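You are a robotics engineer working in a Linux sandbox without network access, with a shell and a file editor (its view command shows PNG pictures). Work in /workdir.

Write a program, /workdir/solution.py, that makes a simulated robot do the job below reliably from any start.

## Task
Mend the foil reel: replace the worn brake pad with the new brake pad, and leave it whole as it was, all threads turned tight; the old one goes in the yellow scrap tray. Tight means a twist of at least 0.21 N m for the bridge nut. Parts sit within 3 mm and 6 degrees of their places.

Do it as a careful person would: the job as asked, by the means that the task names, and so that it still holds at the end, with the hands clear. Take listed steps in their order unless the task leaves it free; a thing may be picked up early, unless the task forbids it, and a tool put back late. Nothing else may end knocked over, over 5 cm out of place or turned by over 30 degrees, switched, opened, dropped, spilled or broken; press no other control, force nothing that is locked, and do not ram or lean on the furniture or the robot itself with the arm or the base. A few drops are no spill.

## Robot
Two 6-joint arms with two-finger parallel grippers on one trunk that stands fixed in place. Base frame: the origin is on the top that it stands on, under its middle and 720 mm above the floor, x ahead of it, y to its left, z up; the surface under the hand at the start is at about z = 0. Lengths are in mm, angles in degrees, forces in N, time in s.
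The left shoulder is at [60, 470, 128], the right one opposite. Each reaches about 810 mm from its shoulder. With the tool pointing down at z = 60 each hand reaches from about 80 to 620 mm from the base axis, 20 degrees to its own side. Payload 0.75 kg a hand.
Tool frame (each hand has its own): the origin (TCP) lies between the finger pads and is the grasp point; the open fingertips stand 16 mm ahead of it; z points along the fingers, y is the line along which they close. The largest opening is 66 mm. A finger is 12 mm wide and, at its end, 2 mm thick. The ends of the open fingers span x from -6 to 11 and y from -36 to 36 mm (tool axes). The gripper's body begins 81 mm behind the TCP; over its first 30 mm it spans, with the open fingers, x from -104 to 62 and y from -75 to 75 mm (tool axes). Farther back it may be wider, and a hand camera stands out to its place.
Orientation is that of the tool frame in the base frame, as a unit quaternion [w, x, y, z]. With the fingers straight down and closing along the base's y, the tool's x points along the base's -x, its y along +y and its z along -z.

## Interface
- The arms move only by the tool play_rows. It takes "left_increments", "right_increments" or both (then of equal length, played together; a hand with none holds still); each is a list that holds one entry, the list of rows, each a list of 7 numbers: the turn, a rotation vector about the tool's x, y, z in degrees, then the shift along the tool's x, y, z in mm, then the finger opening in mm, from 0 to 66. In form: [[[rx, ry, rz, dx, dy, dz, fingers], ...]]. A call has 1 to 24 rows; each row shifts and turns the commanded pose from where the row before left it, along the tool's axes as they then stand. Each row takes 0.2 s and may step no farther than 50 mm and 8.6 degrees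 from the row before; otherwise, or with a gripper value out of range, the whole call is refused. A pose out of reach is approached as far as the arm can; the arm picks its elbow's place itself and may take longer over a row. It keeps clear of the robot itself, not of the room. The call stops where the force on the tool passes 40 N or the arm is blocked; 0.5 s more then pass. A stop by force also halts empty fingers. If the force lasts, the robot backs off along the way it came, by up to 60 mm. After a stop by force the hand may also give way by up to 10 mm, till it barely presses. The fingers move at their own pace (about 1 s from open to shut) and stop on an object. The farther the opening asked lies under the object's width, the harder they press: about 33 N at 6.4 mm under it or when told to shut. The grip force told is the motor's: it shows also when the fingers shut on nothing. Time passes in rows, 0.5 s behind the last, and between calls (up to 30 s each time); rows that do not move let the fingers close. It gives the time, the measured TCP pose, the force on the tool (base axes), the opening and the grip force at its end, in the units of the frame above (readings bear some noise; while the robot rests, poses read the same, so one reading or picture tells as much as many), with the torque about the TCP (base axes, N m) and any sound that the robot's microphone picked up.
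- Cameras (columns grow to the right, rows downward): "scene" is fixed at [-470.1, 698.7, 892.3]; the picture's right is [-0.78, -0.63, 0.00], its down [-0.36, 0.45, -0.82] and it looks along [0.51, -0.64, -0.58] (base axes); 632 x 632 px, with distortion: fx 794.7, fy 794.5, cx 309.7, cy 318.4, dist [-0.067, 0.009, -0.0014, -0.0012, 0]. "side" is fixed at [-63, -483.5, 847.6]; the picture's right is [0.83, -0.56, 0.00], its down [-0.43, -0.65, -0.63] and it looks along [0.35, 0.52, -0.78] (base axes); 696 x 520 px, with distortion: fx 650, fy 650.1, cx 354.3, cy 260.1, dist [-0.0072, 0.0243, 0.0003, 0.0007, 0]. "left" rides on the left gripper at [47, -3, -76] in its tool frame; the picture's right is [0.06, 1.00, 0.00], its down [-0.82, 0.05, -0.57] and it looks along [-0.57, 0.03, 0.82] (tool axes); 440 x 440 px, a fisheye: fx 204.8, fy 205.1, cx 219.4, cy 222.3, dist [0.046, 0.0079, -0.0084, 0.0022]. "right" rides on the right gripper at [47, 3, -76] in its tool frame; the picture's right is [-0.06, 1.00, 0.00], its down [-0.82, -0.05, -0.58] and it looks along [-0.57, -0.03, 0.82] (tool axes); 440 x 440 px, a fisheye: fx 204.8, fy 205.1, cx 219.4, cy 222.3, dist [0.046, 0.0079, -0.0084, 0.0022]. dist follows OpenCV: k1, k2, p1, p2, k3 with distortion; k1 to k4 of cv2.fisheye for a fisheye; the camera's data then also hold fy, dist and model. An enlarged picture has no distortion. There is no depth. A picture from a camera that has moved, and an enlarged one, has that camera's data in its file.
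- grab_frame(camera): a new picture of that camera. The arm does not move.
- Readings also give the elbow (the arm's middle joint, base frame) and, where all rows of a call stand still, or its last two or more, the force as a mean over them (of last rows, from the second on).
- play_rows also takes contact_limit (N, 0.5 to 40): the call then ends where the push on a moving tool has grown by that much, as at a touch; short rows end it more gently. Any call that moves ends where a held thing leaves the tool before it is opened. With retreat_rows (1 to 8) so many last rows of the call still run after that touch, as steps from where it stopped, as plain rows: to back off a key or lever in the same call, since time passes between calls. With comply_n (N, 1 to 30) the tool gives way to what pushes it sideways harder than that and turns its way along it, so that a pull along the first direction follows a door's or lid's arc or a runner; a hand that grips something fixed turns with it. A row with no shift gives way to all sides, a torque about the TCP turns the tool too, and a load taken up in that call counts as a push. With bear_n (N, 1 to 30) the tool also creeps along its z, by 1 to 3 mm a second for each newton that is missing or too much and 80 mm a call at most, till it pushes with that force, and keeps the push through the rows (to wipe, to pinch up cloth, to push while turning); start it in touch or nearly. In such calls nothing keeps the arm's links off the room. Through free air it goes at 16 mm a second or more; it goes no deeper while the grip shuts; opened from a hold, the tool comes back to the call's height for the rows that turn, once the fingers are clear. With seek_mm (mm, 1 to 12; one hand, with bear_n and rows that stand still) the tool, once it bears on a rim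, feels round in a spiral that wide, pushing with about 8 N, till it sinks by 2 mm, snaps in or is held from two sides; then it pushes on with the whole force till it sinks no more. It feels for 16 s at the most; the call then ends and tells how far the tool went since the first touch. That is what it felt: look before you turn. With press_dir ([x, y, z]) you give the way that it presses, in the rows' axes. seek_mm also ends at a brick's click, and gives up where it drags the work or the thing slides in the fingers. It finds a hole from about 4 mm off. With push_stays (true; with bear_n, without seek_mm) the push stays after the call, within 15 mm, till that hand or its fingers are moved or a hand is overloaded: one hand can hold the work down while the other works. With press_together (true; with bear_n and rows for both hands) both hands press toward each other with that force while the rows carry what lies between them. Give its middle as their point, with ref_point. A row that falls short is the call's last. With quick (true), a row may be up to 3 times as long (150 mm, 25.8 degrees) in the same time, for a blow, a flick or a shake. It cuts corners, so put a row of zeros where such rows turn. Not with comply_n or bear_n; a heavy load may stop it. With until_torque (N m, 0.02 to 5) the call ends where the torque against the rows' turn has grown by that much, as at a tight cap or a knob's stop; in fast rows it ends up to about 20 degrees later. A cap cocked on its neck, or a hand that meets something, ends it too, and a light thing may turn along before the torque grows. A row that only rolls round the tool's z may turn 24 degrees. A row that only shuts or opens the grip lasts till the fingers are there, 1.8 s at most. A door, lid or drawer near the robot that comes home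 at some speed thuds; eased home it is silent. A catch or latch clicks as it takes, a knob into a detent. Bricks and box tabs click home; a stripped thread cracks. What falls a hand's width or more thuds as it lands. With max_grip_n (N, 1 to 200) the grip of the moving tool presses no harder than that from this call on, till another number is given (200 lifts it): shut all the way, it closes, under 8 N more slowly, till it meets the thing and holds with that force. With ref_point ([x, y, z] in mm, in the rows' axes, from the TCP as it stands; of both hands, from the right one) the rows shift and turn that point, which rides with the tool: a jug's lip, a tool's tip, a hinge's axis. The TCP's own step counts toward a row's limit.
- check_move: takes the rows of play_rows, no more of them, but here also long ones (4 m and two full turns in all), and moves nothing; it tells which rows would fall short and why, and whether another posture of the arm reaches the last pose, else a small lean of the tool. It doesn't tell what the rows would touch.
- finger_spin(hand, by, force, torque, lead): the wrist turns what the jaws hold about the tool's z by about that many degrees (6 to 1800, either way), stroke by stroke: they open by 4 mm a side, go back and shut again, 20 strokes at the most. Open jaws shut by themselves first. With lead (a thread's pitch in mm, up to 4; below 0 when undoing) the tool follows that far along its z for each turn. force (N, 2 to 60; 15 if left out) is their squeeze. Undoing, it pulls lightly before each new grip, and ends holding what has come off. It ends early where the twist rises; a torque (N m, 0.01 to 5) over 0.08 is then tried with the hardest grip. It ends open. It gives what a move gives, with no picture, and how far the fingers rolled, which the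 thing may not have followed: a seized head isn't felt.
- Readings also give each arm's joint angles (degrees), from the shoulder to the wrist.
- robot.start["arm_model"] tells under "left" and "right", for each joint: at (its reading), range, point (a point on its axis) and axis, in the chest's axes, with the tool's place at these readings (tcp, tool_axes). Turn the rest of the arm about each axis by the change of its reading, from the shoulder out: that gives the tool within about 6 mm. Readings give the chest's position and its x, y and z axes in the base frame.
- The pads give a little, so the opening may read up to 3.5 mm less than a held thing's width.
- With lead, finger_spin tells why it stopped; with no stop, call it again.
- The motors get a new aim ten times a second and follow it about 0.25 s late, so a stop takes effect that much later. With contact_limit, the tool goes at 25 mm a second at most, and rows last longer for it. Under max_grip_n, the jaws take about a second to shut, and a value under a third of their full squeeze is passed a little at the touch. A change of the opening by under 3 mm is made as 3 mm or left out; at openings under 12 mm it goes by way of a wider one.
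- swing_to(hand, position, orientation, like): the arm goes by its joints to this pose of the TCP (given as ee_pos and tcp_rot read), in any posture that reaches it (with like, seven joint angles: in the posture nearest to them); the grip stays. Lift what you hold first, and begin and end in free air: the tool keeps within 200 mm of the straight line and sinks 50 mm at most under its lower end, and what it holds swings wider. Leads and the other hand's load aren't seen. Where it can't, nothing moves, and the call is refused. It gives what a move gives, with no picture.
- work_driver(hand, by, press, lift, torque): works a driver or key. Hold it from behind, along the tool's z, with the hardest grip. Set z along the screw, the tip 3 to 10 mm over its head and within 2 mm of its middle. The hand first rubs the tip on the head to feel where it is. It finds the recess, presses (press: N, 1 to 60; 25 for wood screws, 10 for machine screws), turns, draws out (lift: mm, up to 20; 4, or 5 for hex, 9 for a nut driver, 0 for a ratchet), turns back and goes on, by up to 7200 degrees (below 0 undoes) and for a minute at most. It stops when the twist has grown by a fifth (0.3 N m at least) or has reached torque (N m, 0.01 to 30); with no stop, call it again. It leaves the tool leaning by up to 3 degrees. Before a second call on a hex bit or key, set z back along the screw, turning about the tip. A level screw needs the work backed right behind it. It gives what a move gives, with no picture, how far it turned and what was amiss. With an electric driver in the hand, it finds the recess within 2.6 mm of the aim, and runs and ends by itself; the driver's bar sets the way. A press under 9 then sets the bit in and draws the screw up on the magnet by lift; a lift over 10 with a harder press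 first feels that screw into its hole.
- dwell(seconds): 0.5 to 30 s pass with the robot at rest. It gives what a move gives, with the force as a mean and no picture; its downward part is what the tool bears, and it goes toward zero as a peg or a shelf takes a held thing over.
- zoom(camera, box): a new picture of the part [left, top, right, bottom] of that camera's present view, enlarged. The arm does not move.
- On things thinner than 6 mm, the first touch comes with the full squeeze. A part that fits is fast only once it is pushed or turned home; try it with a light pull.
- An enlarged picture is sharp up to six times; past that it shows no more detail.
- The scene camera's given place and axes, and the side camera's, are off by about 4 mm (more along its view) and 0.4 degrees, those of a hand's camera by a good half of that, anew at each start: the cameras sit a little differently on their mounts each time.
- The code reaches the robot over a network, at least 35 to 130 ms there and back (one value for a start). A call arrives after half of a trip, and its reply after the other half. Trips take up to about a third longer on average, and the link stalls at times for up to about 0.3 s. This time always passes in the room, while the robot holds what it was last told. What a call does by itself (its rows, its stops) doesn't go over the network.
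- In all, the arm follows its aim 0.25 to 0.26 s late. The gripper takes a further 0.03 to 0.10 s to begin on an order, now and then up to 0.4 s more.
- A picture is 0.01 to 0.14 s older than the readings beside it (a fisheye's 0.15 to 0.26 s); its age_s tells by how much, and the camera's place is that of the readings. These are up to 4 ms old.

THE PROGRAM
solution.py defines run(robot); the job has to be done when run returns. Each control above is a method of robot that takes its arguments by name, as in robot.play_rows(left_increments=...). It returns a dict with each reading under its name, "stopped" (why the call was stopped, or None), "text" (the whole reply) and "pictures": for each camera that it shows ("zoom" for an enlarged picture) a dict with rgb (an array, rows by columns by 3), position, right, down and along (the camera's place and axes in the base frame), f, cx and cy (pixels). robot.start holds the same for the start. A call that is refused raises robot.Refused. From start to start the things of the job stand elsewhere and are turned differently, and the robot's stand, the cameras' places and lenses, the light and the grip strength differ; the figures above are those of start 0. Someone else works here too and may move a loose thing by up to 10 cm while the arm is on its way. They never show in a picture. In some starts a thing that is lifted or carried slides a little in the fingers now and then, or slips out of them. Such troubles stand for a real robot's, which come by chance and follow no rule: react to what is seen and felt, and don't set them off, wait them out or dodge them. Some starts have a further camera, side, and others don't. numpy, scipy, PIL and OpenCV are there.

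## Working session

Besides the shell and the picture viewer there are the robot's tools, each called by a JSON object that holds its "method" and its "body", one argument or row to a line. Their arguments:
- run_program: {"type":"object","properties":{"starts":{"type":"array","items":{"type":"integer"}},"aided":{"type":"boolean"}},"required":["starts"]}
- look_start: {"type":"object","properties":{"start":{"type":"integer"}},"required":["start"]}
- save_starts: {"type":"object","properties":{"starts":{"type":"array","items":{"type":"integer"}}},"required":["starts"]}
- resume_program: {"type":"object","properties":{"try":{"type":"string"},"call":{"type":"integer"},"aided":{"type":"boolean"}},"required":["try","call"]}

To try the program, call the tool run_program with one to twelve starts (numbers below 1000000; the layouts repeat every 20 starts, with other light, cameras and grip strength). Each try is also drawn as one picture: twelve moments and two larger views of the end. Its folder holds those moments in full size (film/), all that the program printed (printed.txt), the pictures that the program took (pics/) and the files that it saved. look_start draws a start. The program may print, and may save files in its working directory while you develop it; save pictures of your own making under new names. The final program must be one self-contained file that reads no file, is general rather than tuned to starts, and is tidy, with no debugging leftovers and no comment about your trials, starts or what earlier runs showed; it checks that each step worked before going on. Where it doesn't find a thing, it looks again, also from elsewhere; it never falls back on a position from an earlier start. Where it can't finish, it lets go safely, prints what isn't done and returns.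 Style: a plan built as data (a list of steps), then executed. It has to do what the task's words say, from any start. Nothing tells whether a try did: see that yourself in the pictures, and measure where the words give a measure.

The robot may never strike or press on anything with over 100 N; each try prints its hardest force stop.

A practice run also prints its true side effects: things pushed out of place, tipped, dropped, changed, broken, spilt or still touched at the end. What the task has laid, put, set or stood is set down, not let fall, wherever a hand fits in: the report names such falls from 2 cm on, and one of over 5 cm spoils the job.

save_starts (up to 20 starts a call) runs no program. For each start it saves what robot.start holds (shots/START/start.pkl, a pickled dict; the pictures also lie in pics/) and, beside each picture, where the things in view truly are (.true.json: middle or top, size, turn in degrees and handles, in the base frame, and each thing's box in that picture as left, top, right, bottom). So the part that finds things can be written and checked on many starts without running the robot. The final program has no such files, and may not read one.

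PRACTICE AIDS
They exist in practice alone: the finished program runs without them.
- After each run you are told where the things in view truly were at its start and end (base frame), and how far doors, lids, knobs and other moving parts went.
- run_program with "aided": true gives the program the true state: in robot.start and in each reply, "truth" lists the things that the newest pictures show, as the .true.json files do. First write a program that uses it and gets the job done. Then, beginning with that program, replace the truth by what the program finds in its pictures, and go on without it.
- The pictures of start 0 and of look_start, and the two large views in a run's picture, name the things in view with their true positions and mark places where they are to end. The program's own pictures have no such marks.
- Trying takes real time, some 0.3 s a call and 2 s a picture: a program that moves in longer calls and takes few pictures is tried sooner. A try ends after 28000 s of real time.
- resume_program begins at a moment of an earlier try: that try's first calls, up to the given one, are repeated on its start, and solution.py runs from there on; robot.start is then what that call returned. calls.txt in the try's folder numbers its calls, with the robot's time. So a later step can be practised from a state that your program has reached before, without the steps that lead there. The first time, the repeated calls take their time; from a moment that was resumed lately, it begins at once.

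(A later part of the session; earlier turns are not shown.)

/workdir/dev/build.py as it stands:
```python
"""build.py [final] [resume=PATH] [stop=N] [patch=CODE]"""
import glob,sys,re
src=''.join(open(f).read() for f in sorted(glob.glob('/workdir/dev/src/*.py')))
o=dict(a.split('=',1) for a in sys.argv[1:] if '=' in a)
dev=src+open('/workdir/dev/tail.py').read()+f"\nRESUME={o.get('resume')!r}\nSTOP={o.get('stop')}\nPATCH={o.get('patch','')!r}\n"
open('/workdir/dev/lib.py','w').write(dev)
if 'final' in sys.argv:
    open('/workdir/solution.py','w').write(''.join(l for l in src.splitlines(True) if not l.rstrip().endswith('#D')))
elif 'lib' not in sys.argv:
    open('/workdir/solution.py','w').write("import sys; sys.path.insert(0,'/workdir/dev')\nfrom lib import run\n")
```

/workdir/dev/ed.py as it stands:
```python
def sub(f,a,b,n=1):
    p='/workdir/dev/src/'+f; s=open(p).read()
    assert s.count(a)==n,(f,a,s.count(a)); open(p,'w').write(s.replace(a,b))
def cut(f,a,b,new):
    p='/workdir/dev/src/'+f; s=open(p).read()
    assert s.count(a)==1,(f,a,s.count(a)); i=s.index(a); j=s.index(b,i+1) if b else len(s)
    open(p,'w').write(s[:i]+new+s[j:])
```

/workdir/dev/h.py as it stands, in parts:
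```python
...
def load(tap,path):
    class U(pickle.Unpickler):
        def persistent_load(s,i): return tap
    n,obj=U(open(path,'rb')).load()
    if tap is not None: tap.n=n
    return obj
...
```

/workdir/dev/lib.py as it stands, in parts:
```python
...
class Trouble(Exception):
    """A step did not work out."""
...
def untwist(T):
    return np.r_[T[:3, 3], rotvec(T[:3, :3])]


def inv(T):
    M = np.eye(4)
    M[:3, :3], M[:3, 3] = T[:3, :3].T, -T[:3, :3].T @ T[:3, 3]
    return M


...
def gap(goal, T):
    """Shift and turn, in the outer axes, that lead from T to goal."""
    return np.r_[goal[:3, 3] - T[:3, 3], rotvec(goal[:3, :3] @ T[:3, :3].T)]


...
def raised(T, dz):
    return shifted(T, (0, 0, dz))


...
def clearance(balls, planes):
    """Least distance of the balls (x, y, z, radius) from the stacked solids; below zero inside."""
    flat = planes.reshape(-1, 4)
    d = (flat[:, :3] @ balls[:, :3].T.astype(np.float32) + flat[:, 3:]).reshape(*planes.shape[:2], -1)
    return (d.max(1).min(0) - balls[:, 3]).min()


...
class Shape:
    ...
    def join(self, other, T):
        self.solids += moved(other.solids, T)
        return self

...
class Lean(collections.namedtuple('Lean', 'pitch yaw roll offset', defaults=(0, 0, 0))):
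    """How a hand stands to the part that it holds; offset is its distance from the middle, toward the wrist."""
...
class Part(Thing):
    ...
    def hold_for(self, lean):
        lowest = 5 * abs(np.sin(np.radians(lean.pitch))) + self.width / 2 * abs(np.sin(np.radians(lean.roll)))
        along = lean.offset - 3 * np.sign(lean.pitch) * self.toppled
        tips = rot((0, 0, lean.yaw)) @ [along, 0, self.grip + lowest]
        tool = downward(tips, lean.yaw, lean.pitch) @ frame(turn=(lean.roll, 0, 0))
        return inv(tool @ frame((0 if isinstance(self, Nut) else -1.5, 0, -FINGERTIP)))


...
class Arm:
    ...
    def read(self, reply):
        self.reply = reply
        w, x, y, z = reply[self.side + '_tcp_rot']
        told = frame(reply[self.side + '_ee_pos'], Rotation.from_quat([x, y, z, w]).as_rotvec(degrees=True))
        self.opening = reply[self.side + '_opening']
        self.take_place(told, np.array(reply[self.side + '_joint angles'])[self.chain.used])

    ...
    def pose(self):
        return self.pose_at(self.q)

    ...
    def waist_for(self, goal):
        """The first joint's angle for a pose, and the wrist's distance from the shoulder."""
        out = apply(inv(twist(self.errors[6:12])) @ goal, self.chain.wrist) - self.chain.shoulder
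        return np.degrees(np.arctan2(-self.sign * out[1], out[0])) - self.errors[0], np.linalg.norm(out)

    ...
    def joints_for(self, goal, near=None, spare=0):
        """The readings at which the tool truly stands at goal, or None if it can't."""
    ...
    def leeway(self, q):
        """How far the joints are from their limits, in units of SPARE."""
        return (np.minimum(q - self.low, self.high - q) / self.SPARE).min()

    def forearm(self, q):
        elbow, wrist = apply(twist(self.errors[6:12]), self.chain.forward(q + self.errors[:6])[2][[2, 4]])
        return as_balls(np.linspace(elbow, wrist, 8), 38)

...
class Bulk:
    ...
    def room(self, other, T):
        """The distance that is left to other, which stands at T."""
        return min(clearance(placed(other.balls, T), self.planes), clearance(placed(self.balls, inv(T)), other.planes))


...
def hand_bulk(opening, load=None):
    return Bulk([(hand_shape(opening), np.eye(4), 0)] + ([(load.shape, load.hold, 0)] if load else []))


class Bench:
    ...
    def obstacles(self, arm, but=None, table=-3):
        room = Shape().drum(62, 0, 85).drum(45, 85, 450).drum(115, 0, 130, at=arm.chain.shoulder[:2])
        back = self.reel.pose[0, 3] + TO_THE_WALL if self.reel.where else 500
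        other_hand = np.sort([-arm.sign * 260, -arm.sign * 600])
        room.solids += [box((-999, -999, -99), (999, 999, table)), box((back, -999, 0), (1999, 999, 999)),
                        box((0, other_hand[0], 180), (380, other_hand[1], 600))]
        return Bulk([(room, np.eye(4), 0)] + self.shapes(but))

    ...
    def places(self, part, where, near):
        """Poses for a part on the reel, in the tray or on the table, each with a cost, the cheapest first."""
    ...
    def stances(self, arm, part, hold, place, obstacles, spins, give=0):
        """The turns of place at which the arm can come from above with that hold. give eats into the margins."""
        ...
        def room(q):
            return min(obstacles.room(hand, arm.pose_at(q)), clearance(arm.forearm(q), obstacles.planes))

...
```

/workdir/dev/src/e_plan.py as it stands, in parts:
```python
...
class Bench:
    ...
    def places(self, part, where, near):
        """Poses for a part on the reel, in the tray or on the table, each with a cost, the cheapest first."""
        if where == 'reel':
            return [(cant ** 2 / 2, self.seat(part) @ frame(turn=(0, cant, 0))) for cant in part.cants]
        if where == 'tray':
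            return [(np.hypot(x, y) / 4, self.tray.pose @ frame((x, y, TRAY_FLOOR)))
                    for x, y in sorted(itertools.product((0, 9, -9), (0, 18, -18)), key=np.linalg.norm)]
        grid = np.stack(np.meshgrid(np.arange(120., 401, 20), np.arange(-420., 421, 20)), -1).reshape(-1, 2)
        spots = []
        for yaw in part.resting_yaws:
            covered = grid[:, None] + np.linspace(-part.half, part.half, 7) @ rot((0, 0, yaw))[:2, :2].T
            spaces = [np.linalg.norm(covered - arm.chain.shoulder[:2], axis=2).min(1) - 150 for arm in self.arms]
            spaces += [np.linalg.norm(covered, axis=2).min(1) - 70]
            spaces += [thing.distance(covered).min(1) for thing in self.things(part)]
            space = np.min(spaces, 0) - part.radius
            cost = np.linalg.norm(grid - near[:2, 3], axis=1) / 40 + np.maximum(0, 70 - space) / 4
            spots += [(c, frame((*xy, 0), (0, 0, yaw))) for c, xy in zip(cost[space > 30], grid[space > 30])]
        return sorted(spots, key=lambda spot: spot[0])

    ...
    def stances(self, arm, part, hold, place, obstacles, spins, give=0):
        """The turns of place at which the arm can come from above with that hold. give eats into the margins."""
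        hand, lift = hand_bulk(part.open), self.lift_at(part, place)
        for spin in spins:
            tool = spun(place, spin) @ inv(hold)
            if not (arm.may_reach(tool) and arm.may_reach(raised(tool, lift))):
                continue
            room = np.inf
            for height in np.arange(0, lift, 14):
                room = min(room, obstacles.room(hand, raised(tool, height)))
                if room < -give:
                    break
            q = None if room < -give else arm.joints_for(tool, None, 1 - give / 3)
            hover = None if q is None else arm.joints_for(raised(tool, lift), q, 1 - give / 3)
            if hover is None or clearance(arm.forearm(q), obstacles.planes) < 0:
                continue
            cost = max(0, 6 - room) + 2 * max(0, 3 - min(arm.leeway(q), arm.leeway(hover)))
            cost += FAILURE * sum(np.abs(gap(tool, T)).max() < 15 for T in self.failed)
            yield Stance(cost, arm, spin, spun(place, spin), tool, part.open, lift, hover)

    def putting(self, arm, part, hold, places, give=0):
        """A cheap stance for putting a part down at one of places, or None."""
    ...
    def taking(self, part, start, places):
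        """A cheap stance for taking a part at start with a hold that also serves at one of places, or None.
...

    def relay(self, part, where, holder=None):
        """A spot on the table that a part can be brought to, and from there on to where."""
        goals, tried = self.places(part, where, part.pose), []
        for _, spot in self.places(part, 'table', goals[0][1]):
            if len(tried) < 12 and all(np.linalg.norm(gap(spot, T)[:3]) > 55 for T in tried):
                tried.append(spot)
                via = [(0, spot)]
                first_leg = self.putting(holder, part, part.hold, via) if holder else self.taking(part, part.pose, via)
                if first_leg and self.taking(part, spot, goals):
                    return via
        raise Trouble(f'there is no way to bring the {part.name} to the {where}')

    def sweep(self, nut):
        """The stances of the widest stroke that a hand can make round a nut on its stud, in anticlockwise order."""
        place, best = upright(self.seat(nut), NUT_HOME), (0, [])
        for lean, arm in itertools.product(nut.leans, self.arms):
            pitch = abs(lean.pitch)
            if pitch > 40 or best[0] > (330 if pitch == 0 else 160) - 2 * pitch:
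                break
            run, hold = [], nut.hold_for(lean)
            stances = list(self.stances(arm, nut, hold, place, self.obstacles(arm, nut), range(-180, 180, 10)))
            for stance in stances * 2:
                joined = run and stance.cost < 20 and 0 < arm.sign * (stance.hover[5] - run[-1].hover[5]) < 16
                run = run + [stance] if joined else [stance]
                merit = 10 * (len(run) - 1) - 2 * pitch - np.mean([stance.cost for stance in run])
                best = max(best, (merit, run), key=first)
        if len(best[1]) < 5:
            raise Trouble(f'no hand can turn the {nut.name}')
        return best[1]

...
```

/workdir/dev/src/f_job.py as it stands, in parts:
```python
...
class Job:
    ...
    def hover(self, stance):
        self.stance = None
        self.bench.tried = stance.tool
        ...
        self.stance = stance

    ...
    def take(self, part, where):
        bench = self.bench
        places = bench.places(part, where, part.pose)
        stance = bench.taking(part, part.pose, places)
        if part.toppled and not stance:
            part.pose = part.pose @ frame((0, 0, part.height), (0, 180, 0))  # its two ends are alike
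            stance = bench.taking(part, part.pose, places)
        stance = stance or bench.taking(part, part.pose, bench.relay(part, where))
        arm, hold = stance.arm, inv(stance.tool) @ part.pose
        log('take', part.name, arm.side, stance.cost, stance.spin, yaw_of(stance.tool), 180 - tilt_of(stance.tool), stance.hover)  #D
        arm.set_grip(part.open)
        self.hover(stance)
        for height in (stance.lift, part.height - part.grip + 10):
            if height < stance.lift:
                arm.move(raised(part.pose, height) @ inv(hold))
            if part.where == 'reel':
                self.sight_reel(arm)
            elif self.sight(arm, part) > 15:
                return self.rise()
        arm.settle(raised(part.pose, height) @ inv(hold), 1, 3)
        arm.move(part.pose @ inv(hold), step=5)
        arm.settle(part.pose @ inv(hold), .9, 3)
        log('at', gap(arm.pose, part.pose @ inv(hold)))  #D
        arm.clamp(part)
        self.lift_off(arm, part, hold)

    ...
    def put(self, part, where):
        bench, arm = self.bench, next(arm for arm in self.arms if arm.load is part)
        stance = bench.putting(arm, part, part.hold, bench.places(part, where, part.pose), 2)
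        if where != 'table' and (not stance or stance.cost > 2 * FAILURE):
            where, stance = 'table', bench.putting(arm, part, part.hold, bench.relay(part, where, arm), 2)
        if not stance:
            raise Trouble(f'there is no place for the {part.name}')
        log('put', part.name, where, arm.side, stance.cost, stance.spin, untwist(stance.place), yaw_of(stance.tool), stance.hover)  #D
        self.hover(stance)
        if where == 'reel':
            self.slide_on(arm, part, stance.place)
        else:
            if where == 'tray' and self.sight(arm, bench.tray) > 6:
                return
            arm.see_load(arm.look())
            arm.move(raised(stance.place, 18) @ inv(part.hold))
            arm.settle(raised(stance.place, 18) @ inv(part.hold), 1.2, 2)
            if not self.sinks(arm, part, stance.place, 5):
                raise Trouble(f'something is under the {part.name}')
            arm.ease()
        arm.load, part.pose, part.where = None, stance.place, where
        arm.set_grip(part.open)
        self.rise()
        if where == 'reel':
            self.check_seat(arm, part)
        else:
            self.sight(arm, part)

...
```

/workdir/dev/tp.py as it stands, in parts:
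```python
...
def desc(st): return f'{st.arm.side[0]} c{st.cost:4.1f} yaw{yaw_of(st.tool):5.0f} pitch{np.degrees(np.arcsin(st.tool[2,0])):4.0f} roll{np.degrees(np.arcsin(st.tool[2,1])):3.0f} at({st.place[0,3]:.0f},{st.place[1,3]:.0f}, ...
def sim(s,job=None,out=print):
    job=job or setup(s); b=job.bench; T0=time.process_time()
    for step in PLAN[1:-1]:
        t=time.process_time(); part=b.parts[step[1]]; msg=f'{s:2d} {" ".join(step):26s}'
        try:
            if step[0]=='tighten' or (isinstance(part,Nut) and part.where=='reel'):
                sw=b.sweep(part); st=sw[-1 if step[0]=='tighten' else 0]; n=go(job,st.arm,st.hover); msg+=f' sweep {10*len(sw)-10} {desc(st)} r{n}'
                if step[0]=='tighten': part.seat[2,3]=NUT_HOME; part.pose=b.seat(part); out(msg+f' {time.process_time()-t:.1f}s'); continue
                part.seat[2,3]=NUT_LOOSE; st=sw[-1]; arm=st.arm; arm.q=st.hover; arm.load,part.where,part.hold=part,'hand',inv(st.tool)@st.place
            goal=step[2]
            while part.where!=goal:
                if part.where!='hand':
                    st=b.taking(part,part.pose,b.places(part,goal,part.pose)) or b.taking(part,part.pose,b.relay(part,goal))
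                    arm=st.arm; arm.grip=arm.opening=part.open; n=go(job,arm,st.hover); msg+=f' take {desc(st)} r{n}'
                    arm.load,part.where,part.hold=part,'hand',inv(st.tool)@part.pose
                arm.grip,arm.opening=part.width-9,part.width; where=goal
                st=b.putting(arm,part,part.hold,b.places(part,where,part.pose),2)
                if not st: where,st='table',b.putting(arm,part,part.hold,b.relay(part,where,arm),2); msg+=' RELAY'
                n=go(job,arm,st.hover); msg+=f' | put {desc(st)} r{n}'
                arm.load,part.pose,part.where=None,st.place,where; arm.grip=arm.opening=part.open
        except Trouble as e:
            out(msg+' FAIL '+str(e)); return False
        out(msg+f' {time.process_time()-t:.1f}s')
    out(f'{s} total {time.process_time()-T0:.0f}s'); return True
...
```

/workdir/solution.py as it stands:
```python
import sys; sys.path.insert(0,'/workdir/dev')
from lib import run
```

```bash
cd /workdir; cat > dev/y3.py <<'EOF'
import sys; sys.path.insert(0,'/workdir/dev')
from lib import *
P=lambda *a: sys.stdout.write(' '.join(map(fmt,a))+'\n')
n,job=H.load(None,'/workdir/runs/027_start142/ck_14.pkl'); b=job.bench; bar=b.parts['bridge bar']
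arm=job.arms[0]; ob=b.obstacles(arm,bar); hb=hand_bulk(50)
for lean in [Lean(p,90,r,e) for p in (36,41,45) for r in (0,-4) for e in (0,25,50,70)]:
    h=bar.hold_for(lean); h0=bar.hold_for(lean._replace(roll=0))
    t=list(b.stances(arm,bar,h,bar.pose,ob,[0]))
    out=[]
    for c,pl in b.places(bar,'reel',bar.pose):
        if untwist(pl)[4]<-.1: continue
        T=pl@inv(h0); q=arm.joints_for(T,None,-9); qh=arm.joints_for(raised(T,38),q,-9) if q is not None else None
        out.append(f'[{arm.waist_for(T)[0]:.1f} rm{ob.room(hb,T):.1f} lw{arm.leeway(q):.1f},{arm.leeway(qh):.1f} q5 {q[4]:.0f} fa{clearance(arm.forearm(q),ob.planes):.0f}]')
    q=arm.joints_for(bar.pose@inv(h),None,-9)
    P(tuple(lean),t[0].cost if t else None,float(ob.room(hb,bar.pose@inv(h))),q,*out)
EOF
python dev/y3.py
```

```text
(36, 90, 0, 0) 1.35 4.65 [28.7 31.1 95.0 -1.3 87.4 -2.6] [79.7 rm14.2 lw-3.6,-3.6 q5 26 fa103] [78.7 rm14.2 lw-2.6,-2.6 q5 27 fa108] [77.7 rm14.3 lw-1.6,-1.6 q5 28 fa113] [76.9 rm14.2 lw-0.9,-0.9 q5 29 fa114]
(36, 90, 0, 25) None -17.06 [28.7 35.0 87.7 -1.3 90.8 -2.6] [78.8 rm15.3 lw-2.8,-2.8 q5 25 fa115] [77.8 rm15.3 lw-1.7,-1.7 q5 26 fa115] [76.7 rm15.4 lw-0.7,-0.7 q5 27 fa114] [75.9 rm15.5 lw0.1,0.1 q5 28 fa114]
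(36, 90, 0, 50) None -38.78 [28.8 39.3 79.7 -1.3 94.6 -2.5] [77.9 rm18.5 lw-1.9,-1.8 q5 25 fa115] [76.7 rm18.3 lw-0.7,-0.7 q5 26 fa115] [75.6 rm18.1 lw0.4,0.5 q5 27 fa114] [74.8 rm17.9 lw1.3,1.3 q5 28 fa114]
(36, 90, 0, 70) None -51.12 [28.8 43.0 72.6 -1.2 97.9 -2.5] [77.0 rm16.2 lw-1.0,-0.9 q5 24 fa115] [75.8 rm15.5 lw0.2,0.3 q5 26 fa115] [74.6 rm14.9 lw1.5,1.5 q5 27 fa114] [73.7 rm14.9 lw2.4,2.4 q5 28 fa114]
(36, 90, -4, 0) 0.40 5.60 [30.6 30.9 95.1 -4.2 87.5 -1.0] [79.7 rm14.2 lw-3.6,-3.6 q5 26 fa103] [78.7 rm14.2 lw-2.6,-2.6 q5 27 fa108] [77.7 rm14.3 lw-1.6,-1.6 q5 28 fa113] [76.9 rm14.2 lw-0.9,-0.9 q5 29 fa114]
(36, 90, -4, 25) None -12.91 [30.5 34.9 87.8 -4.2 90.9 -1.3] [78.8 rm15.3 lw-2.8,-2.8 q5 25 fa115] [77.8 rm15.3 lw-1.7,-1.7 q5 26 fa115] [76.7 rm15.4 lw-0.7,-0.7 q5 27 fa114] [75.9 rm15.5 lw0.1,0.1 q5 28 fa114]
(36, 90, -4, 50) None -34.63 [30.5 39.1 79.8 -4.3 94.6 -1.5] [77.9 rm18.5 lw-1.9,-1.8 q5 25 fa115] [76.7 rm18.3 lw-0.7,-0.7 q5 26 fa115] [75.6 rm18.1 lw0.4,0.5 q5 27 fa114] [74.8 rm17.9 lw1.3,1.3 q5 28 fa114]
(36, 90, -4, 70) None -48.88 [30.5 42.8 72.7 -4.3 97.9 -1.8] [77.0 rm16.2 lw-1.0,-0.9 q5 24 fa115] [75.8 rm15.5 lw0.2,0.3 q5 26 fa115] [74.6 rm14.9 lw1.5,1.5 q5 27 fa114] [73.7 rm14.9 lw2.4,2.4 q5 28 fa114]
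(41, 90, 0, 0) None -2.95 [28.7 34.6 91.1 -1.4 92.8 -2.6] [79.2 rm14.2 lw-3.2,-3.1 q5 19 fa103] [78.2 rm14.3 lw-2.2,-2.2 q5 20 fa103] [77.3 rm14.3 lw-1.2,-1.2 q5 21 fa103] [76.6 rm14.2 lw-0.5,-0.5 q5 22 fa102]
(41, 90, 0, 25) None -24.67 [28.8 38.6 83.4 -1.4 96.5 -2.5] [78.3 rm15.9 lw-2.3,-2.2 q5 18 fa103] [77.3 rm15.9 lw-1.2,-1.2 q5 19 fa103] [76.2 rm15.9 lw-0.2,-0.2 q5 21 fa103] [75.5 rm16.0 lw0.6,0.6 q5 22 fa102]
(41, 90, 0, 50) None -46.38 [28.8 43.0 74.9 -1.3 100.6 -2.5] [77.3 rm18.7 lw-1.2,-1.2 q5 18 fa103] [76.2 rm18.4 lw-0.1,-0.1 q5 19 fa103] [75.0 rm18.2 lw1.0,1.0 q5 21 fa103] [74.2 rm18.0 lw1.8,1.9 q5 22 fa102]
(41, 90, 0, 70) None -63.75 [28.9 46.9 67.3 -1.3 104.2 -2.5] [76.3 rm16.4 lw-0.3,-0.2 q5 18 fa103] [75.1 rm15.7 lw0.9,1.0 q5 19 fa103] [73.9 rm15.5 lw2.1,2.2 q5 21 fa103] [73.0 rm15.2 lw3.0,3.1 q5 22 fa102]
(41, 90, -4, 0) 0.77 5.23 [30.6 34.5 91.2 -4.2 92.8 -1.4] [79.2 rm14.2 lw-3.2,-3.1 q5 19 fa103] [78.2 rm14.3 lw-2.2,-2.2 q5 20 fa103] [77.3 rm14.3 lw-1.2,-1.2 q5 21 fa103] [76.6 rm14.2 lw-0.5,-0.5 q5 22 fa102]
(41, 90, -4, 25) None -16.48 [30.5 38.5 83.5 -4.3 96.5 -1.7] [78.3 rm15.9 lw-2.3,-2.2 q5 18 fa103] [77.3 rm15.9 lw-1.2,-1.2 q5 19 fa103] [76.2 rm15.9 lw-0.2,-0.2 q5 21 fa103] [75.5 rm16.0 lw0.6,0.6 q5 22 fa102]
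(41, 90, -4, 50) None -38.20 [30.5 42.9 75.0 -4.3 100.5 -2.0] [77.3 rm18.7 lw-1.2,-1.2 q5 18 fa103] [76.2 rm18.4 lw-0.1,-0.1 q5 19 fa103] [75.0 rm18.2 lw1.0,1.0 q5 21 fa103] [74.2 rm18.0 lw1.8,1.9 q5 22 fa102]
(41, 90, -4, 70) None -55.57 [30.5 46.8 67.5 -4.4 104.2 -2.2] [76.3 rm16.4 lw-0.3,-0.2 q5 18 fa103] [75.1 rm15.7 lw0.9,1.0 q5 19 fa103] [73.9 rm15.5 lw2.1,2.2 q5 21 fa103] [73.0 rm15.2 lw3.0,3.1 q5 22 fa102]
(45, 90, 0, 0) None -12.16 [28.7 37.4 88.0 -1.5 97.0 -2.5] [78.8 rm14.3 lw-2.8,-2.8 q5 13 fa93] [77.9 rm14.3 lw-1.9,-1.8 q5 15 fa93] [77.0 rm14.3 lw-0.9,-0.9 q5 16 fa93] [76.3 rm14.1 lw-0.2,-0.2 q5 17 fa92]
(45, 90, 0, 25) None -33.87 [28.8 41.5 80.0 -1.4 100.9 -2.5] [77.9 rm16.0 lw-1.8,-1.8 q5 13 fa93] [76.9 rm16.2 lw-0.8,-0.8 q5 15 fa93] [75.9 rm16.4 lw0.2,0.2 q5 16 fa93] [75.1 rm16.6 lw0.9,0.9 q5 17 fa92]
(45, 90, 0, 50) None -55.58 [28.9 46.1 71.1 -1.4 105.3 -2.6] [76.8 rm18.8 lw-0.7,-0.7 q5 13 fa93] [75.7 rm18.3 lw0.4,0.4 q5 15 fa93] [74.6 rm18.1 lw1.5,1.5 q5 17 fa93] [73.8 rm18.1 lw2.3,2.3 q5 18 fa92]
(45, 90, 0, 70) None -72.96 [28.9 50.2 63.0 -1.4 109.3 -2.6] [75.7 rm16.6 lw0.3,0.4 q5 13 fa97] [74.6 rm16.1 lw1.5,1.5 q5 15 fa98] [73.4 rm15.7 lw2.4,2.7 q5 17 fa99] [72.5 rm15.3 lw2.8,3.3 q5 18 fa100]
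(45, 90, -4, 0) None -4.00 [30.6 37.3 88.1 -4.2 97.1 -1.7] [78.8 rm14.3 lw-2.8,-2.8 q5 13 fa93] [77.9 rm14.3 lw-1.9,-1.8 q5 15 fa93] [77.0 rm14.3 lw-0.9,-0.9 q5 16 fa93] [76.3 rm14.1 lw-0.2,-0.2 q5 17 fa92]
(45, 90, -4, 25) None -25.71 [30.5 41.4 80.2 -4.3 100.9 -2.0] [77.9 rm16.0 lw-1.8,-1.8 q5 13 fa93] [76.9 rm16.2 lw-0.8,-0.8 q5 15 fa93] [75.9 rm16.4 lw0.2,0.2 q5 16 fa93] [75.1 rm16.6 lw0.9,0.9 q5 17 fa92]
(45, 90, -4, 50) None -47.42 [30.5 45.9 71.3 -4.4 105.3 -2.3] [76.8 rm18.8 lw-0.7,-0.7 q5 13 fa93] [75.7 rm18.3 lw0.4,0.4 q5 15 fa93] [74.6 rm18.1 lw1.5,1.5 q5 17 fa93] [73.8 rm18.1 lw2.3,2.3 q5 18 fa92]
(45, 90, -4, 70) None -64.79 [30.5 50.0 63.2 -4.5 109.2 -2.6] [75.7 rm16.6 lw0.3,0.4 q5 13 fa97] [74.6 rm16.1 lw1.5,1.5 q5 15 fa98] [73.4 rm15.7 lw2.4,2.7 q5 17 fa99] [72.5 rm15.3 lw2.8,3.3 q5 18 fa100]
```

```bash
cd /workdir; cat > /tmp/e2.py <<'EOF'
import sys; sys.path.insert(0,'/workdir/dev')
from ed import *
cut('e_plan.py',"    def relay(self","    def sweep(",'''    def relay(self, part, where, holder=None):
        """The spot on the table, if any, that a part can best be brought to on its way to where."""
        goals, tried, routes = self.places(part, where, part.pose), [], [(np.inf, [])]
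        for cost, spot in self.places(part, 'table', goals[0][1]):
            if all(np.abs(gap(spot, T)).max() > 55 for T in tried):
                via = [(0, spot)]
                there = self.putting(holder, part, part.hold, via) if holder else self.taking(part, part.pose, via)
                if there or not holder:
                    tried.append(spot)
                onward = there and self.taking(part, spot, goals)
                if onward:
                    routes.append((cost / 2 + there.cost + onward.cost, via))
                if len(tried) == 14 or (onward and onward.cost < 14):
                    break
        return min(routes, key=first)[1]

''')
sub('f_job.py',"""bench.relay(part, where))
        arm, hold""","""bench.relay(part, where))
        if not stance:
            raise Trouble(f'there is no way to bring the {part.name} to the {where}')
        arm, hold""")
sub('f_job.py',"""        stance = bench.putting(arm, part, part.hold, bench.places(part, where, part.pose), 2)
""","""        handy = bench.relay(part, 'reel', arm) if where == 'table' and isinstance(part, Bar) else []
        stance = bench.putting(arm, part, part.hold, handy or bench.places(part, where, part.pose), 2)
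""")
s=open('/workdir/dev/tp.py').read()
s=s.replace("st=b.putting(arm,part,part.hold,b.places(part,where,part.pose),2)","handy=b.relay(part,'reel',arm) if where=='table' and isinstance(part,Bar) else []\n                st=b.putting(arm,part,part.hold,handy or b.places(part,where,part.pose),2)")
s=s.replace("arm.load,part.where,part.hold=part,'hand',inv(st.tool)@part.pose\n","arm.load,part.where,part.hold=part,'hand',inv(st.tool)@part.pose\n                    if isinstance(part,Bar): lean=min(part.leans,key=lambda l:np.abs(part.hold_for(l)-part.hold).max()); part.hold=part.hold_for(lean._replace(roll=0)); msg+=f' {tuple(lean)}'\n")
s=s.replace("msg+=f' | put {desc(st)} r{n}'","msg+=f' | put {desc(st)} r{n}'+(f' cant{untwist(st.place)[4]:.0f} q0 {st.hover[0]:.1f}' if isinstance(part,Bar) else '')")
open('/workdir/dev/tp.py','w').write(s)
EOF
python /tmp/e2.py; python dev/build.py lib; (python dev/tp.py 2 19 15 0 1 3 4 5 6 7 > /tmp/tpa.txt 2>&1 &  python dev/tp.py 8 9 10 11 12 13 14 16 17 18 > /tmp/tpb.txt 2>&1; wait); cat /tmp/tpa.txt /tmp/tpb.txt | grep "bar\|total\|FAIL\|RELAY\|Error"
```

```text
 2 bring bridge bar table     take r c31.0 yaw  -85 pitch  36 roll -6 at(130,0,-0) r23 (36, -90, 8, 0) | put r c 0.3 yaw  -90 pitch  36 roll  0 at(240,-40,-0) r10 cant0 q0 59.2 19.4s
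 2 bring bridge bar reel      take r c30.9 yaw  -90 pitch  45 roll  0 at(240,-40,-0) r42 (45, -90, 0, 25) | put r c 7.0 yaw  -90 pitch  45 roll -2 at(130,0,-0) r10 cant2 q0 75.5 1.6s
2 total 40s
19 bring bridge bar table     take l c30.9 yaw   85 pitch  36 roll  6 at(130,0,-0) r36 (36, 90, -8, 0) | put l c 0.3 yaw  -60 pitch  36 roll  0 at(340,360,-150) r35 cant-0 q0 32.7 21.8s
19 bring bridge bar reel      take l c28.7 yaw  -60 pitch  45 roll  0 at(340,360,-150) r29 (45, 90, 0, 25) | put l c 7.0 yaw   90 pitch  45 roll  2 at(130,0,-0) r40 cant2 q0 75.5 3.4s
19 total 45s
15 bring bridge bar table     take l c26.8 yaw   87 pitch  24 roll  7 at(130,50,-0) r36 (24, 90, -8, 0) | put l c 1.3 yaw   60 pitch  24 roll  0 at(280,380,-30) r24 cant0 q0 2.7 16.7s
15 bring bridge bar reel      take l c19.2 yaw   60 pitch  36 roll  0 at(280,380,-30) r26 (36, 90, 0, 25) | put l c 4.7 yaw   90 pitch  36 roll  0 at(130,50,-0) r24 cant0 q0 75.3 1.8s
15 total 39s
 0 bring bridge bar table     take r c10.0 yaw   90 pitch   0 roll  0 at(280,-50,-0) r18 (0, 90, 0, 0) | put r c 2.0 yaw   -0 pitch   0 roll  0 at(360,-360,-90) r20 cant0 q0 20.0 0.6s
 0 bring bridge bar reel      take r c 2.0 yaw   -0 pitch   0 roll  0 at(360,-360,-90) r28 (0, 90, 0, 0) | put r c 0.0 yaw   90 pitch   0 roll  0 at(280,-50,-0) r19 cant0 q0 62.4 0.3s
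0 total 16s
 1 bring bridge bar table     take l c13.3 yaw  -90 pitch   0 roll  0 at(180,50,-0) r24 (0, -90, 0, 0) | put l c 2.0 yaw  -30 pitch   0 roll  0 at(400,340,60) r24 cant0 q0 20.9 0.8s
 1 bring bridge bar reel      take l c 4.2 yaw  -30 pitch   0 roll  0 at(400,340,60) r21 (0, -90, 0, 0) | put l c 2.2 yaw  -90 pitch   0 roll  0 at(180,50,-0) r24 cant0 q0 74.1 1.0s
1 total 21s
 3 bring bridge bar table     take l c10.9 yaw   90 pitch   0 roll  0 at(280,50,-0) r32 (0, 90, 0, 0) | put l c 2.0 yaw  -90 pitch   0 roll  0 at(340,400,-180) r30 cant-0 q0 14.3 0.5s
 3 bring bridge bar reel      take l c 2.0 yaw  -90 pitch   0 roll  0 at(340,400,-180) r24 (0, 90, 0, 0) | put l c 0.0 yaw   90 pitch   0 roll  0 at(280,50,-0) r30 cant0 q0 62.3 0.3s
3 total 12s
 4 bring bridge bar table     take l c 8.3 yaw   90 pitch   0 roll  0 at(280,50,-0) r34 (0, 90, 0, 0) | put l c 2.0 yaw  -60 pitch   0 roll  0 at(380,280,-150) r29 cant-0 q0 30.8 0.6s
 4 bring bridge bar reel      take l c 2.0 yaw  -60 pitch   0 roll  0 at(380,280,-150) r11 (0, 90, 0, 0) | put l c 0.0 yaw   90 pitch   0 roll  0 at(280,50,-0) r28 cant0 q0 62.2 0.4s
4 total 11s
 5 bring bridge bar table     take l c 9.9 yaw   90 pitch   0 roll  0 at(280,50,-0) r31 (0, 90, 0, 0) | put l c 2.0 yaw   30 pitch   0 roll  0 at(340,360,-60) r17 cant0 q0 21.2 0.7s
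 5 bring bridge bar reel      take l c 2.0 yaw   30 pitch   0 roll  0 at(340,360,-60) r35 (0, 90, 0, 0) | put l c 0.0 yaw   90 pitch   0 roll  0 at(280,50,-0) r17 cant0 q0 62.3 0.5s
5 total 15s
 6 bring bridge bar table     take r c 9.5 yaw   90 pitch   0 roll  0 at(230,0,-0) r18 (0, 90, 0, 0) | put r c 2.0 yaw   30 pitch   0 roll  0 at(380,-260,-60) r21 cant0 q0 33.3 0.7s
 6 bring bridge bar reel      take r c 2.0 yaw   30 pitch   0 roll  0 at(380,-260,-60) r29 (0, 90, 0, 0) | put r c 0.0 yaw   90 pitch   0 roll  0 at(230,0,-0) r19 cant0 q0 70.2 0.4s
6 total 10s
 7 bring bridge bar table     take l c12.0 yaw  -90 pitch   0 roll  0 at(180,50,-0) r30 (0, -90, 0, 0) | put l c 2.0 yaw -180 pitch   0 roll  0 at(360,300,-90) r18 cant0 q0 29.7 0.6s
 7 bring bridge bar reel      take l c 4.3 yaw -180 pitch   0 roll  0 at(360,300,-90) r30 (0, -90, 0, 0) | put l c 2.3 yaw  -90 pitch   0 roll  0 at(180,50,-0) r18 cant0 q0 74.1 0.4s
7 total 12s
 8 bring bridge bar table     take r c16.1 yaw   90 pitch   0 roll  0 at(180,-50,-0) r17 (0, 90, 0, 0) | put r c 2.0 yaw   30 pitch   0 roll  0 at(400,-420,-60) r26 cant0 q0 8.5 3.0s
 8 bring bridge bar reel      take r c 4.3 yaw   30 pitch   0 roll  0 at(400,-420,-60) r30 (0, 90, 0, 0) | put r c 2.3 yaw   90 pitch   0 roll  0 at(180,-50,-0) r26 cant0 q0 74.1 0.9s
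8 total 18s
 9 bring bridge bar table     take r c 9.8 yaw   90 pitch   0 roll  0 at(230,0,-0) r18 (0, 90, 0, 0) | put r c 2.0 yaw   -0 pitch   0 roll  0 at(320,-300,-90) r18 cant0 q0 33.0 0.7s
 9 bring bridge bar reel      take r c 2.0 yaw   -0 pitch   0 roll  0 at(320,-300,-90) r27 (0, 90, 0, 0) | put r c 0.0 yaw   90 pitch   0 roll  0 at(230,0,-0) r18 cant0 q0 70.2 0.3s
9 total 10s
10 bring bridge bar table     take r c17.2 yaw   90 pitch   0 roll  0 at(180,-50,-0) r18 (0, 90, 0, 0) | put r c 3.4 yaw  120 pitch   0 roll  0 at(280,-400,30) r18 cant0 q0 18.0 3.6s
10 bring bridge bar reel      take r c 5.7 yaw  120 pitch   0 roll  0 at(280,-400,30) r35 (0, 90, 0, 0) | put r c 2.3 yaw   90 pitch   0 roll  0 at(180,-50,-0) r18 cant0 q0 74.1 0.4s
10 total 17s
11 bring bridge bar table     take l c 9.0 yaw  -90 pitch   0 roll  0 at(230,50,-0) r29 (0, -90, 0, 0) | put l c 2.0 yaw -120 pitch   0 roll  0 at(300,320,-30) r14 cant0 q0 32.3 0.6s
11 bring worn pad tray        take l c13.5 yaw -180 pitch -17 roll  0 at(230,50,-180) r42 RELAY | put l c 2.1 yaw  -70 pitch -17 roll  0 at(340,-60,110) r22 take r c 3.9 yaw  110 pitch   0 roll  0 at(340,-60,110) r38 | put r c 2.4 yaw  -32 pitch   0 roll  0 at(147,-157,-32) r24 7.8s
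11 bring bridge bar reel      take l c 2.0 yaw -120 pitch   0 roll  0 at(300,320,-30) r19 (0, -90, 0, 0) | put l c 0.0 yaw  -90 pitch   0 roll  0 at(230,50,-0) r14 cant0 q0 68.0 0.3s
11 total 18s
12 bring bridge bar table     take l c 7.6 yaw   90 pitch   0 roll  0 at(380,50,-0) r37 (0, 90, 0, 0) | put l c 2.0 yaw  -90 pitch   0 roll  0 at(240,140,-180) r31 cant-0 q0 61.5 0.7s
12 bring bridge bar reel      take l c 3.4 yaw  -90 pitch   0 roll  0 at(240,140,-180) r14 (0, 90, 0, 0) | put l c 1.4 yaw   90 pitch   0 roll  0 at(380,50,-0) r31 cant0 q0 52.6 0.3s
12 total 17s
13 bring bridge bar table     take l c12.1 yaw  -90 pitch   0 roll  0 at(180,50,-0) r30 (0, -90, 0, 0) | put l c 2.0 yaw  -30 pitch   0 roll  0 at(340,320,60) r17 cant0 q0 28.2 0.5s
13 bring bridge bar reel      take l c 4.3 yaw  -30 pitch   0 roll  0 at(340,320,60) r14 (0, -90, 0, 0) | put l c 2.3 yaw  -90 pitch   0 roll  0 at(180,50,-0) r17 cant0 q0 74.1 0.2s
13 total 12s
14 bring bridge bar table     take l c15.9 yaw   90 pitch  12 roll  0 at(180,0,-0) r28 (12, 90, 0, 0) | put l c 1.1 yaw   -0 pitch  12 roll  0 at(320,300,-90) r19 cant0 q0 29.0 1.2s
14 bring bridge bar reel      take l c 7.5 yaw   -0 pitch   0 roll  0 at(320,300,-90) r27 (0, 90, 0, 0) | put l c 5.3 yaw   90 pitch   0 roll  0 at(180,0,-0) r18 cant0 q0 75.6 0.6s
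14 total 13s
16 bring bridge bar table     take l c17.1 yaw  -90 pitch   0 roll  0 at(180,50,-0) r27 (0, -90, 0, 0) | put l c 2.5 yaw  150 pitch   0 roll  0 at(400,420,-120) r47 cant-0 q0 8.3 2.0s
16 bring bridge bar reel      take l c 4.7 yaw  150 pitch   0 roll  0 at(400,420,-120) r48 (0, -90, 0, 0) | put l c 2.2 yaw  -90 pitch   0 roll  0 at(180,50,-0) r47 cant0 q0 74.1 0.6s
16 total 16s
17 bring bridge bar table     take r c14.3 yaw   90 pitch   0 roll  0 at(180,-50,-0) r18 (0, 90, 0, 0) | put r c 2.9 yaw  -60 pitch   0 roll  0 at(300,-400,-150) r26 cant-0 q0 15.9 1.3s
17 bring bridge bar reel      take r c 5.0 yaw  -60 pitch   0 roll  0 at(300,-400,-150) r35 (0, 90, 0, 0) | put r c 2.2 yaw   90 pitch   0 roll  0 at(180,-50,-0) r26 cant0 q0 74.1 0.2s
17 total 16s
18 bring bridge bar table     take r c15.3 yaw  -90 pitch  12 roll  0 at(180,0,-0) r19 (12, -90, 0, 0) | put r c 1.1 yaw -180 pitch  12 roll  0 at(340,-260,-90) r46 cant0 q0 42.0 1.6s
18 bring bridge bar reel      take r c 7.5 yaw -180 pitch   0 roll  0 at(340,-260,-90) r42 (0, -90, 0, 0) | put r c 5.2 yaw  -90 pitch   0 roll  0 at(180,0,-0) r44 cant0 q0 75.6 0.8s
18 total 13s
```

```bash
cd /workdir; cat > /tmp/e3.py <<'EOF'
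import sys; sys.path.insert(0,'/workdir/dev')
from ed import *
sub('e_plan.py',"""            cost = max(0, 6 - room) + 2 * max(0, 3 - min(arm.leeway(q), arm.leeway(hover)))
""","""            leeway = min(arm.leeway(q), arm.leeway(hover))
            cost = max(0, 6 - room) + 2 * max(0, 3 - leeway) + 20 * max(0, 1 - leeway)
""")
sub('e_plan.py',"[(cant ** 2 / 2, self.seat","[(abs(cant) + cant ** 2 / 2, self.seat")
EOF
python /tmp/e3.py; python dev/build.py resume=/workdir/runs/027_start142/ck_14.pkl stop=15
```

```text
(no output)
```

{"method": "resume_program", "body": {
  "try": "027_start142",
  "call": 578,
  "aided": true
}}

```text
start 142: the program ran to its end; ended at 1155 s after 54 calls; force stops 0; side effects: none; picture: runs/031_start142/film.png
truly, at the start (base frame, mm): new brake pad middle [170.0, 214.0, 5.0], turned 61.0 degrees; reel hub middle [130.0, 0.0, 54.0], turned -90.0 degrees; narrow foil roll middle [130.0, 0.0, 57.0], turned -90.0 degrees; reel flange middle [130.0, 0.0, 89.0], turned -90.0 degrees; brake spring middle [130.0, 0.0, 104.0], turned -90.0 degrees; bridge bar middle [130.0, 0.0, 117.0], turned -90.0 degrees; bridge nut middle [130.0, 80.0, 129.0], turned -90.0 degrees; bridge nut middle [130.0, -80.0, 129.0], turned -90.0 degrees; yellow scrap tray top [122.0, -198.0, 4.0], turned -162.0 degrees; leaflet middle [397.0, -55.0, 133.0], turned -90.0 degrees; yellow scrap tray middle [122.0, -198.0, 14.0], turned -162.0 degrees
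truly, at the end (base frame, mm): new brake pad middle [130.0, -1.0, 23.0], turned 60.0 degrees; reel hub middle [130.0, 0.0, 54.0], turned -90.0 degrees; narrow foil roll middle [130.0, -1.0, 57.0], turned -90.0 degrees; reel flange middle [130.0, 0.0, 89.0], turned -90.0 degrees; brake spring middle [129.0, 0.0, 104.0], turned -93.0 degrees; bridge bar middle [130.0, -1.0, 117.0], turned -90.0 degrees; bridge nut middle [294.0, 241.0, 7.0], turned -145.0 degrees; bridge nut middle [231.0, -315.0, 7.0], turned -16.0 degrees; worn brake pad middle [118.0, -201.0, 9.0], turned -162.0 degrees; yellow scrap tray top [118.0, -198.0, 4.0], turned -162.0 degrees; leaflet middle [397.0, -55.0, 133.0], turned -90.0 degrees; yellow scrap tray middle [118.0, -198.0, 14.0], turned -162.0 degrees
stopped as asked cpu 42
```

```bash
cd /workdir; cut -c1-220 runs/031_start142/log.txt
```

```text
#578 ===== 14 ('bring', 'bridge bar', 'reel') t 1046.60 1011.90 cpu 0.03
#578 take bridge bar left 3.66 0 -29.71 0.13 [28.0 -0.4 118.8 -0.4 59.1 -3.4]
#579 way 2 1 [3, 2] [30.4, 39.5]
#581 sight bridge bar [2.8 -1.1 0.3 -0.2 -0.2 0.2] [363.3 318.7 0.6 0.1 -0.2 -119.5] T[([353.0, 320.0, 5.0], 151.0, 0)] sup 0.84 n 163
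#583 sight bridge bar [-0.2 -0.1 0.2 -0.1 0.1 0.0] [363.1 318.5 0.9 -0.1 -0.2 -119.5] T[([353.0, 320.0, 5.0], 151.0, 0)] sup 0.80 n 154
#587 at [-0.8 0.3 -0.2 -0.1 -0.3 -0.0]
#588 clamp bridge bar 29.60 28.40
#590 load bridge bar [0.1 2.4 -0.0 0.1 0.0 -0.1] [357.7 319.6 65.8 -1.4 -0.1 -118.6] T[([348.0, 321.0, 70.0], 152.0, 1)] sup 0.70 n 137
#590 put bridge bar table left 5.41 0 [140.0 240.0 0.0 0.0 0.0 -60.0] 30.05 [74.6 -16.1 135.4 -0.2 57.8 102.9]
#592 load bridge bar [-0.1 -0.3 -0.1 0.1 0.1 0.0] [141.1 243.8 67.6 0.6 -0.0 -59.6] T[([132.0, 247.0, 72.0], -149.0, 1)] sup 0.68 n 137
#596 sink 0.00 3 [0.7 -1.5 0.2 -0.4 -0.3 -0.5] [-3.4, 2.8, 20.2]
#600 sight bridge bar [1.2 -1.6 1.3 0.1 -0.2 -0.3] [141.2 238.4 1.3 0.2 -0.1 -60.3] T[([132.0, 242.0, 5.0], -150.0, 0)] sup 0.82 n 163
#600 take bridge bar left 41.97 0 29.71 44.81 [28.5 -1.3 134.1 37.3 75.6 38.0]
#602 sight bridge bar [0.3 0.7 -1.2 -0.0 0.1 0.0] [141.5 239.1 0.1 0.1 -0.1 -60.3] T[([132.0, 242.0, 5.0], -150.0, 0)] sup 0.84 n 163
#604 sight bridge bar [-0.1 0.7 -0.3 -0.2 -0.1 -0.1] [141.4 239.9 -0.2 0.0 -0.3 -60.4] T[([132.0, 242.0, 5.0], -150.0, 0)] sup 0.85 n 163
#608 at [-0.4 0.4 0.9 -0.2 -0.3 -0.2]
#609 clamp bridge bar 29.20 28.60
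#611 load bridge bar [-0.1 -0.7 -1.2 -0.1 -0.0 -0.0] [141.3 238.7 67.7 -0.1 -0.7 -60.1] T[([132.0, 241.0, 73.0], -150.0, 0)] sup 0.82 n 152
#611 put bridge bar reel left 15.11 0 [139.7 -3.2 112.0 0.0 4.0 -0.0] 89.97 [74.5 -10.4 125.4 33.8 22.8 138.5]
#611 way 1 1 [9, 4] [40.6, 10.7]
#613 learn left [0.0 -0.2 0.4 -0.0 -0.0 0.0] sup 0.60 n 102
#613 load bridge bar [-0.0 0.3 0.1 0.0 -0.0 -0.1] [140.7 1.5 141.6 1.1 3.4 -0.3] T[([131.0, 5.0, 147.0], -90.0, 4)] sup 0.81 n 152
#615 learn left [-0.2 0.1 0.1 0.0 -0.0 -0.0] sup 0.59 n 97
#615 load bridge bar [0.0 -0.0 0.0 0.0 -0.0 -0.0] [141.5 -0.7 135.9 0.3 4.5 0.8] T[([132.0, 3.0, 141.0], -89.0, 5)] sup 0.81 n 153
#625 mouth (0, 0) [0.2 -0.2 5.3 0.0 -0.1 -0.3] T[([131.0, 0.0, 146.0], -90.0, 5)]
#626 enter 6.50 0 [0.8 -1.3 0.1 -0.6 -0.1 -0.1] [0.9, 4.5, 9.9] T[([131.0, -1.0, 140.0], -90.0, 5)]
#627 enter 6.50 3 [0.2 0.3 -6.7 -0.2 -0.3 0.1] [3.3, -8.6, -3.4] T[([131.0, 1.0, 133.0], -90.0, 5)]
#628 learn left [0.0 -0.0 0.1 -0.0 -0.0 -0.0] sup 0.63 n 97
#628 load bridge bar [-0.1 0.1 -1.1 1.1 -0.0 -0.1] [139.8 -2.7 127.7 1.0 3.8 0.0] T[([131.0, 1.0, 133.0], -90.0, 5)] sup 0.80 n 152
#629 sink 112.00 3 [-0.9 -0.9 0.2 -0.1 -0.3 -0.5] [-2.0, 6.6, 10.0]
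#632 learn left [0.4 0.2 0.3 0.1 0.0 -0.0] sup 0.67 n 331
#632 tip bridge bar [-0.1 -0.5 -0.3 0.1 -0.4 -0.3] T[([130.0, -1.0, 117.0], -90.0, 0)] sup 0.83 n 127
#632 PRINT stopped as asked cpu 42
```

```bash
cd /workdir; python dev/build.py resume=/workdir/runs/027_start142/ck_14.pkl stop=14 patch='job.limit_test()'; cat dev/y2.py; cat dev/st.py
```

```text
import sys,glob; sys.path.insert(0,'/workdir/dev')
from sv import *
old=all_parts()
def padshape(top,hole): return Shape().drum(25, 0, 9).rim(25, 9, top).rim(25, 0, 'warm').rim(5.75, 9, hole, True)
V={'new pad':[old['new pad'].shape,padshape('warm','any'),padshape('any','any')],
   'foil roll':[old['foil roll'].shape,Shape().drum(27, 0, 50).rim(27, 50, 'any').rim(27, 0, 'warm').rim(12.55, 50, 'light', True)],
   'nut':[old['left nut'].shape,Shape().drum(13.25, 0, 12.7).rim(13.35, 12.7, 'any').rim(13.35, 0, 'dark').rim(4.4, 12.7, 'any', True)]}
R=collections.defaultdict(list); rng=np.random.default_rng(0)
for f in sorted(glob.glob('/workdir/runs/02[347]_*/fits/*.pkl')):
    kind=f.split('_')[-1][:-4]
    if kind=='learn': continue
    a=pickle.load(open(f,'rb'))[0]; name='nut' if 'nut' in a[1] else a[1]
    if name not in V: continue
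    a,v,pose=loadview(f)
    if kind=='sight' and pose[2,3]>50: continue
    if kind=='sight': g=shifted(pose,(*rng.normal(0,3,2),0)); d=spread(8,8,2.5,1,1,.1); P=WIDE
    elif kind=='load': g=shifted(pose,rng.normal(0,.7,3)); d=spread(1.5,1.5,2,1.5,1.5,.3); P=NEAR
    else: g=shifted(pose,rng.normal(0,.7,3)); d=spread(.8,.8,3,2,2,.3); P=NEAR
    F=[Fit(v,s,g,d,P) for s in V[name]]
    R[name,kind].append([[x.support,*gap(x.pose,F[0].pose)[:3]] for x in F])
for k in sorted(R):
    A=np.array(R[k]); sys.stdout.write(f'{k} {len(A)}\n')
    for j in range(A.shape[1]):
        sys.stdout.write(f'    low {np.sort(A[:,j,0])[:8]} med {np.median(A[:,j,0]):.2f} dxy {np.percentile(np.hypot(A[:,j,1],A[:,j,2]),[50,90,98])} dz {np.percentile(A[:,j,3],[5,50,95])}\n')
import glob,re,collections,sys,numpy as np
D=collections.defaultdict(list)
names='left nut|right nut|bridge bar|spring|flange|foil roll|hub|worn pad|new pad|scrap tray|left|right|reel|leaflet'
for f in sorted(sum([glob.glob(f'/workdir/runs/{p}_*/log.txt') for p in sys.argv[1:]],[])):
    r=f.split('/')[-2][1:].replace('start','')
    for l in open(f):
        m=re.match(rf'#(\d+) (learn|sight|load|tip) ({names}) .*sup ([\d.]+) n (\d+)',l)
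        if m: D[m[2],m[3].replace('left ','').replace('right ','')].append((float(m[4]),r+'#'+m[1]))
        m=re.match(rf'#(\d+) search ({names}) (\d) \w+ ([\d.]+) \[(\S+) (\S+) .*T(.*)',l)
        if m:
            ts=[t[0] for t in eval(m[7]) if t[0]]
            good=any(np.hypot(t[0]-float(m[5]),t[1]-float(m[6]))<15 for t in ts)
            D['search'+('1' if m[3]=='1' else 'N')+('+' if good else '-'),m[2].replace('left ','').replace('right ','')].append((float(m[4])*(1 if good else -1),r+'#'+m[1]))
for k in sorted(D):
    v=sorted(D[k]); print(k,len(v),'med %.2f'%np.median([a for a,_ in v]),' '.join(f'{a:.2f}({b})' for a,b in v[:6]))
```

{"method": "resume_program", "body": {
  "try": "027_start142",
  "call": 578,
  "aided": true
}}

```text
start 142: the program ran to its end; ended at 1060 s after 8 calls; force stops 0; side effects: none; picture: runs/032_start142/film.png
truly, at the start (base frame, mm): new brake pad middle [170.0, 214.0, 5.0], turned 61.0 degrees; reel hub middle [130.0, 0.0, 54.0], turned -90.0 degrees; narrow foil roll middle [130.0, 0.0, 57.0], turned -90.0 degrees; reel flange middle [130.0, 0.0, 89.0], turned -90.0 degrees; brake spring middle [130.0, 0.0, 104.0], turned -90.0 degrees; bridge bar middle [130.0, 0.0, 117.0], turned -90.0 degrees; bridge nut middle [130.0, 80.0, 129.0], turned -90.0 degrees; bridge nut middle [130.0, -80.0, 129.0], turned -90.0 degrees; yellow scrap tray top [122.0, -198.0, 4.0], turned -162.0 degrees; leaflet middle [397.0, -55.0, 133.0], turned -90.0 degrees; yellow scrap tray middle [122.0, -198.0, 14.0], turned -162.0 degrees
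truly, at the end (base frame, mm): new brake pad middle [130.0, -1.0, 23.0], turned 60.0 degrees; reel hub middle [130.0, 0.0, 54.0], turned -90.0 degrees; narrow foil roll middle [130.0, -1.0, 57.0], turned -90.0 degrees; reel flange middle [130.0, 0.0, 89.0], turned -90.0 degrees; brake spring middle [129.0, 0.0, 104.0], turned -93.0 degrees; bridge bar middle [353.0, 320.0, 5.0], turned 151.0 degrees; bridge nut middle [294.0, 241.0, 7.0], turned -145.0 degrees; bridge nut middle [231.0, -315.0, 7.0], turned -16.0 degrees; worn brake pad middle [118.0, -201.0, 9.0], turned -162.0 degrees; yellow scrap tray top [118.0, -198.0, 4.0], turned -162.0 degrees; leaflet middle [397.0, -55.0, 133.0], turned -90.0 degrees; yellow scrap tray middle [118.0, -198.0, 14.0], turned -162.0 degrees
20 [166.0, 52.1, 255.8] [76.6, 13.6, 0.0, 66.9, -1.7, 97.6, 74.7] ["left hand out of reach, approached as far as the arm can: row 2 (row 2: the arm would meet the robot's body; short by 18.0 mm and 0.0 degrees)"]
0 [165.9, 52.2, 255.8] [76.6, 13.6, 0.0, 66.9, -1.7, 97.5, 74.7] []
0 [165.2, 54.8, 259.5] [76.6, 13.6, 0.0, 66.2, -1.7, 98.9, 74.8] []
-10 [173.1, 55.8, 266.3] [75.5, 13.5, 0.0, 65.0, -1.7, 99.4, 74.1] []
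-10 [183.4, 56.5, 269.4] [74.2, 13.8, 0.0, 64.0, -1.7, 99.7, 72.7] []
-10 [193.4, 56.8, 269.6] [72.8, 14.5, 0.0, 62.9, -1.6, 100.1, 71.3] []
stopped as asked cpu 0
```

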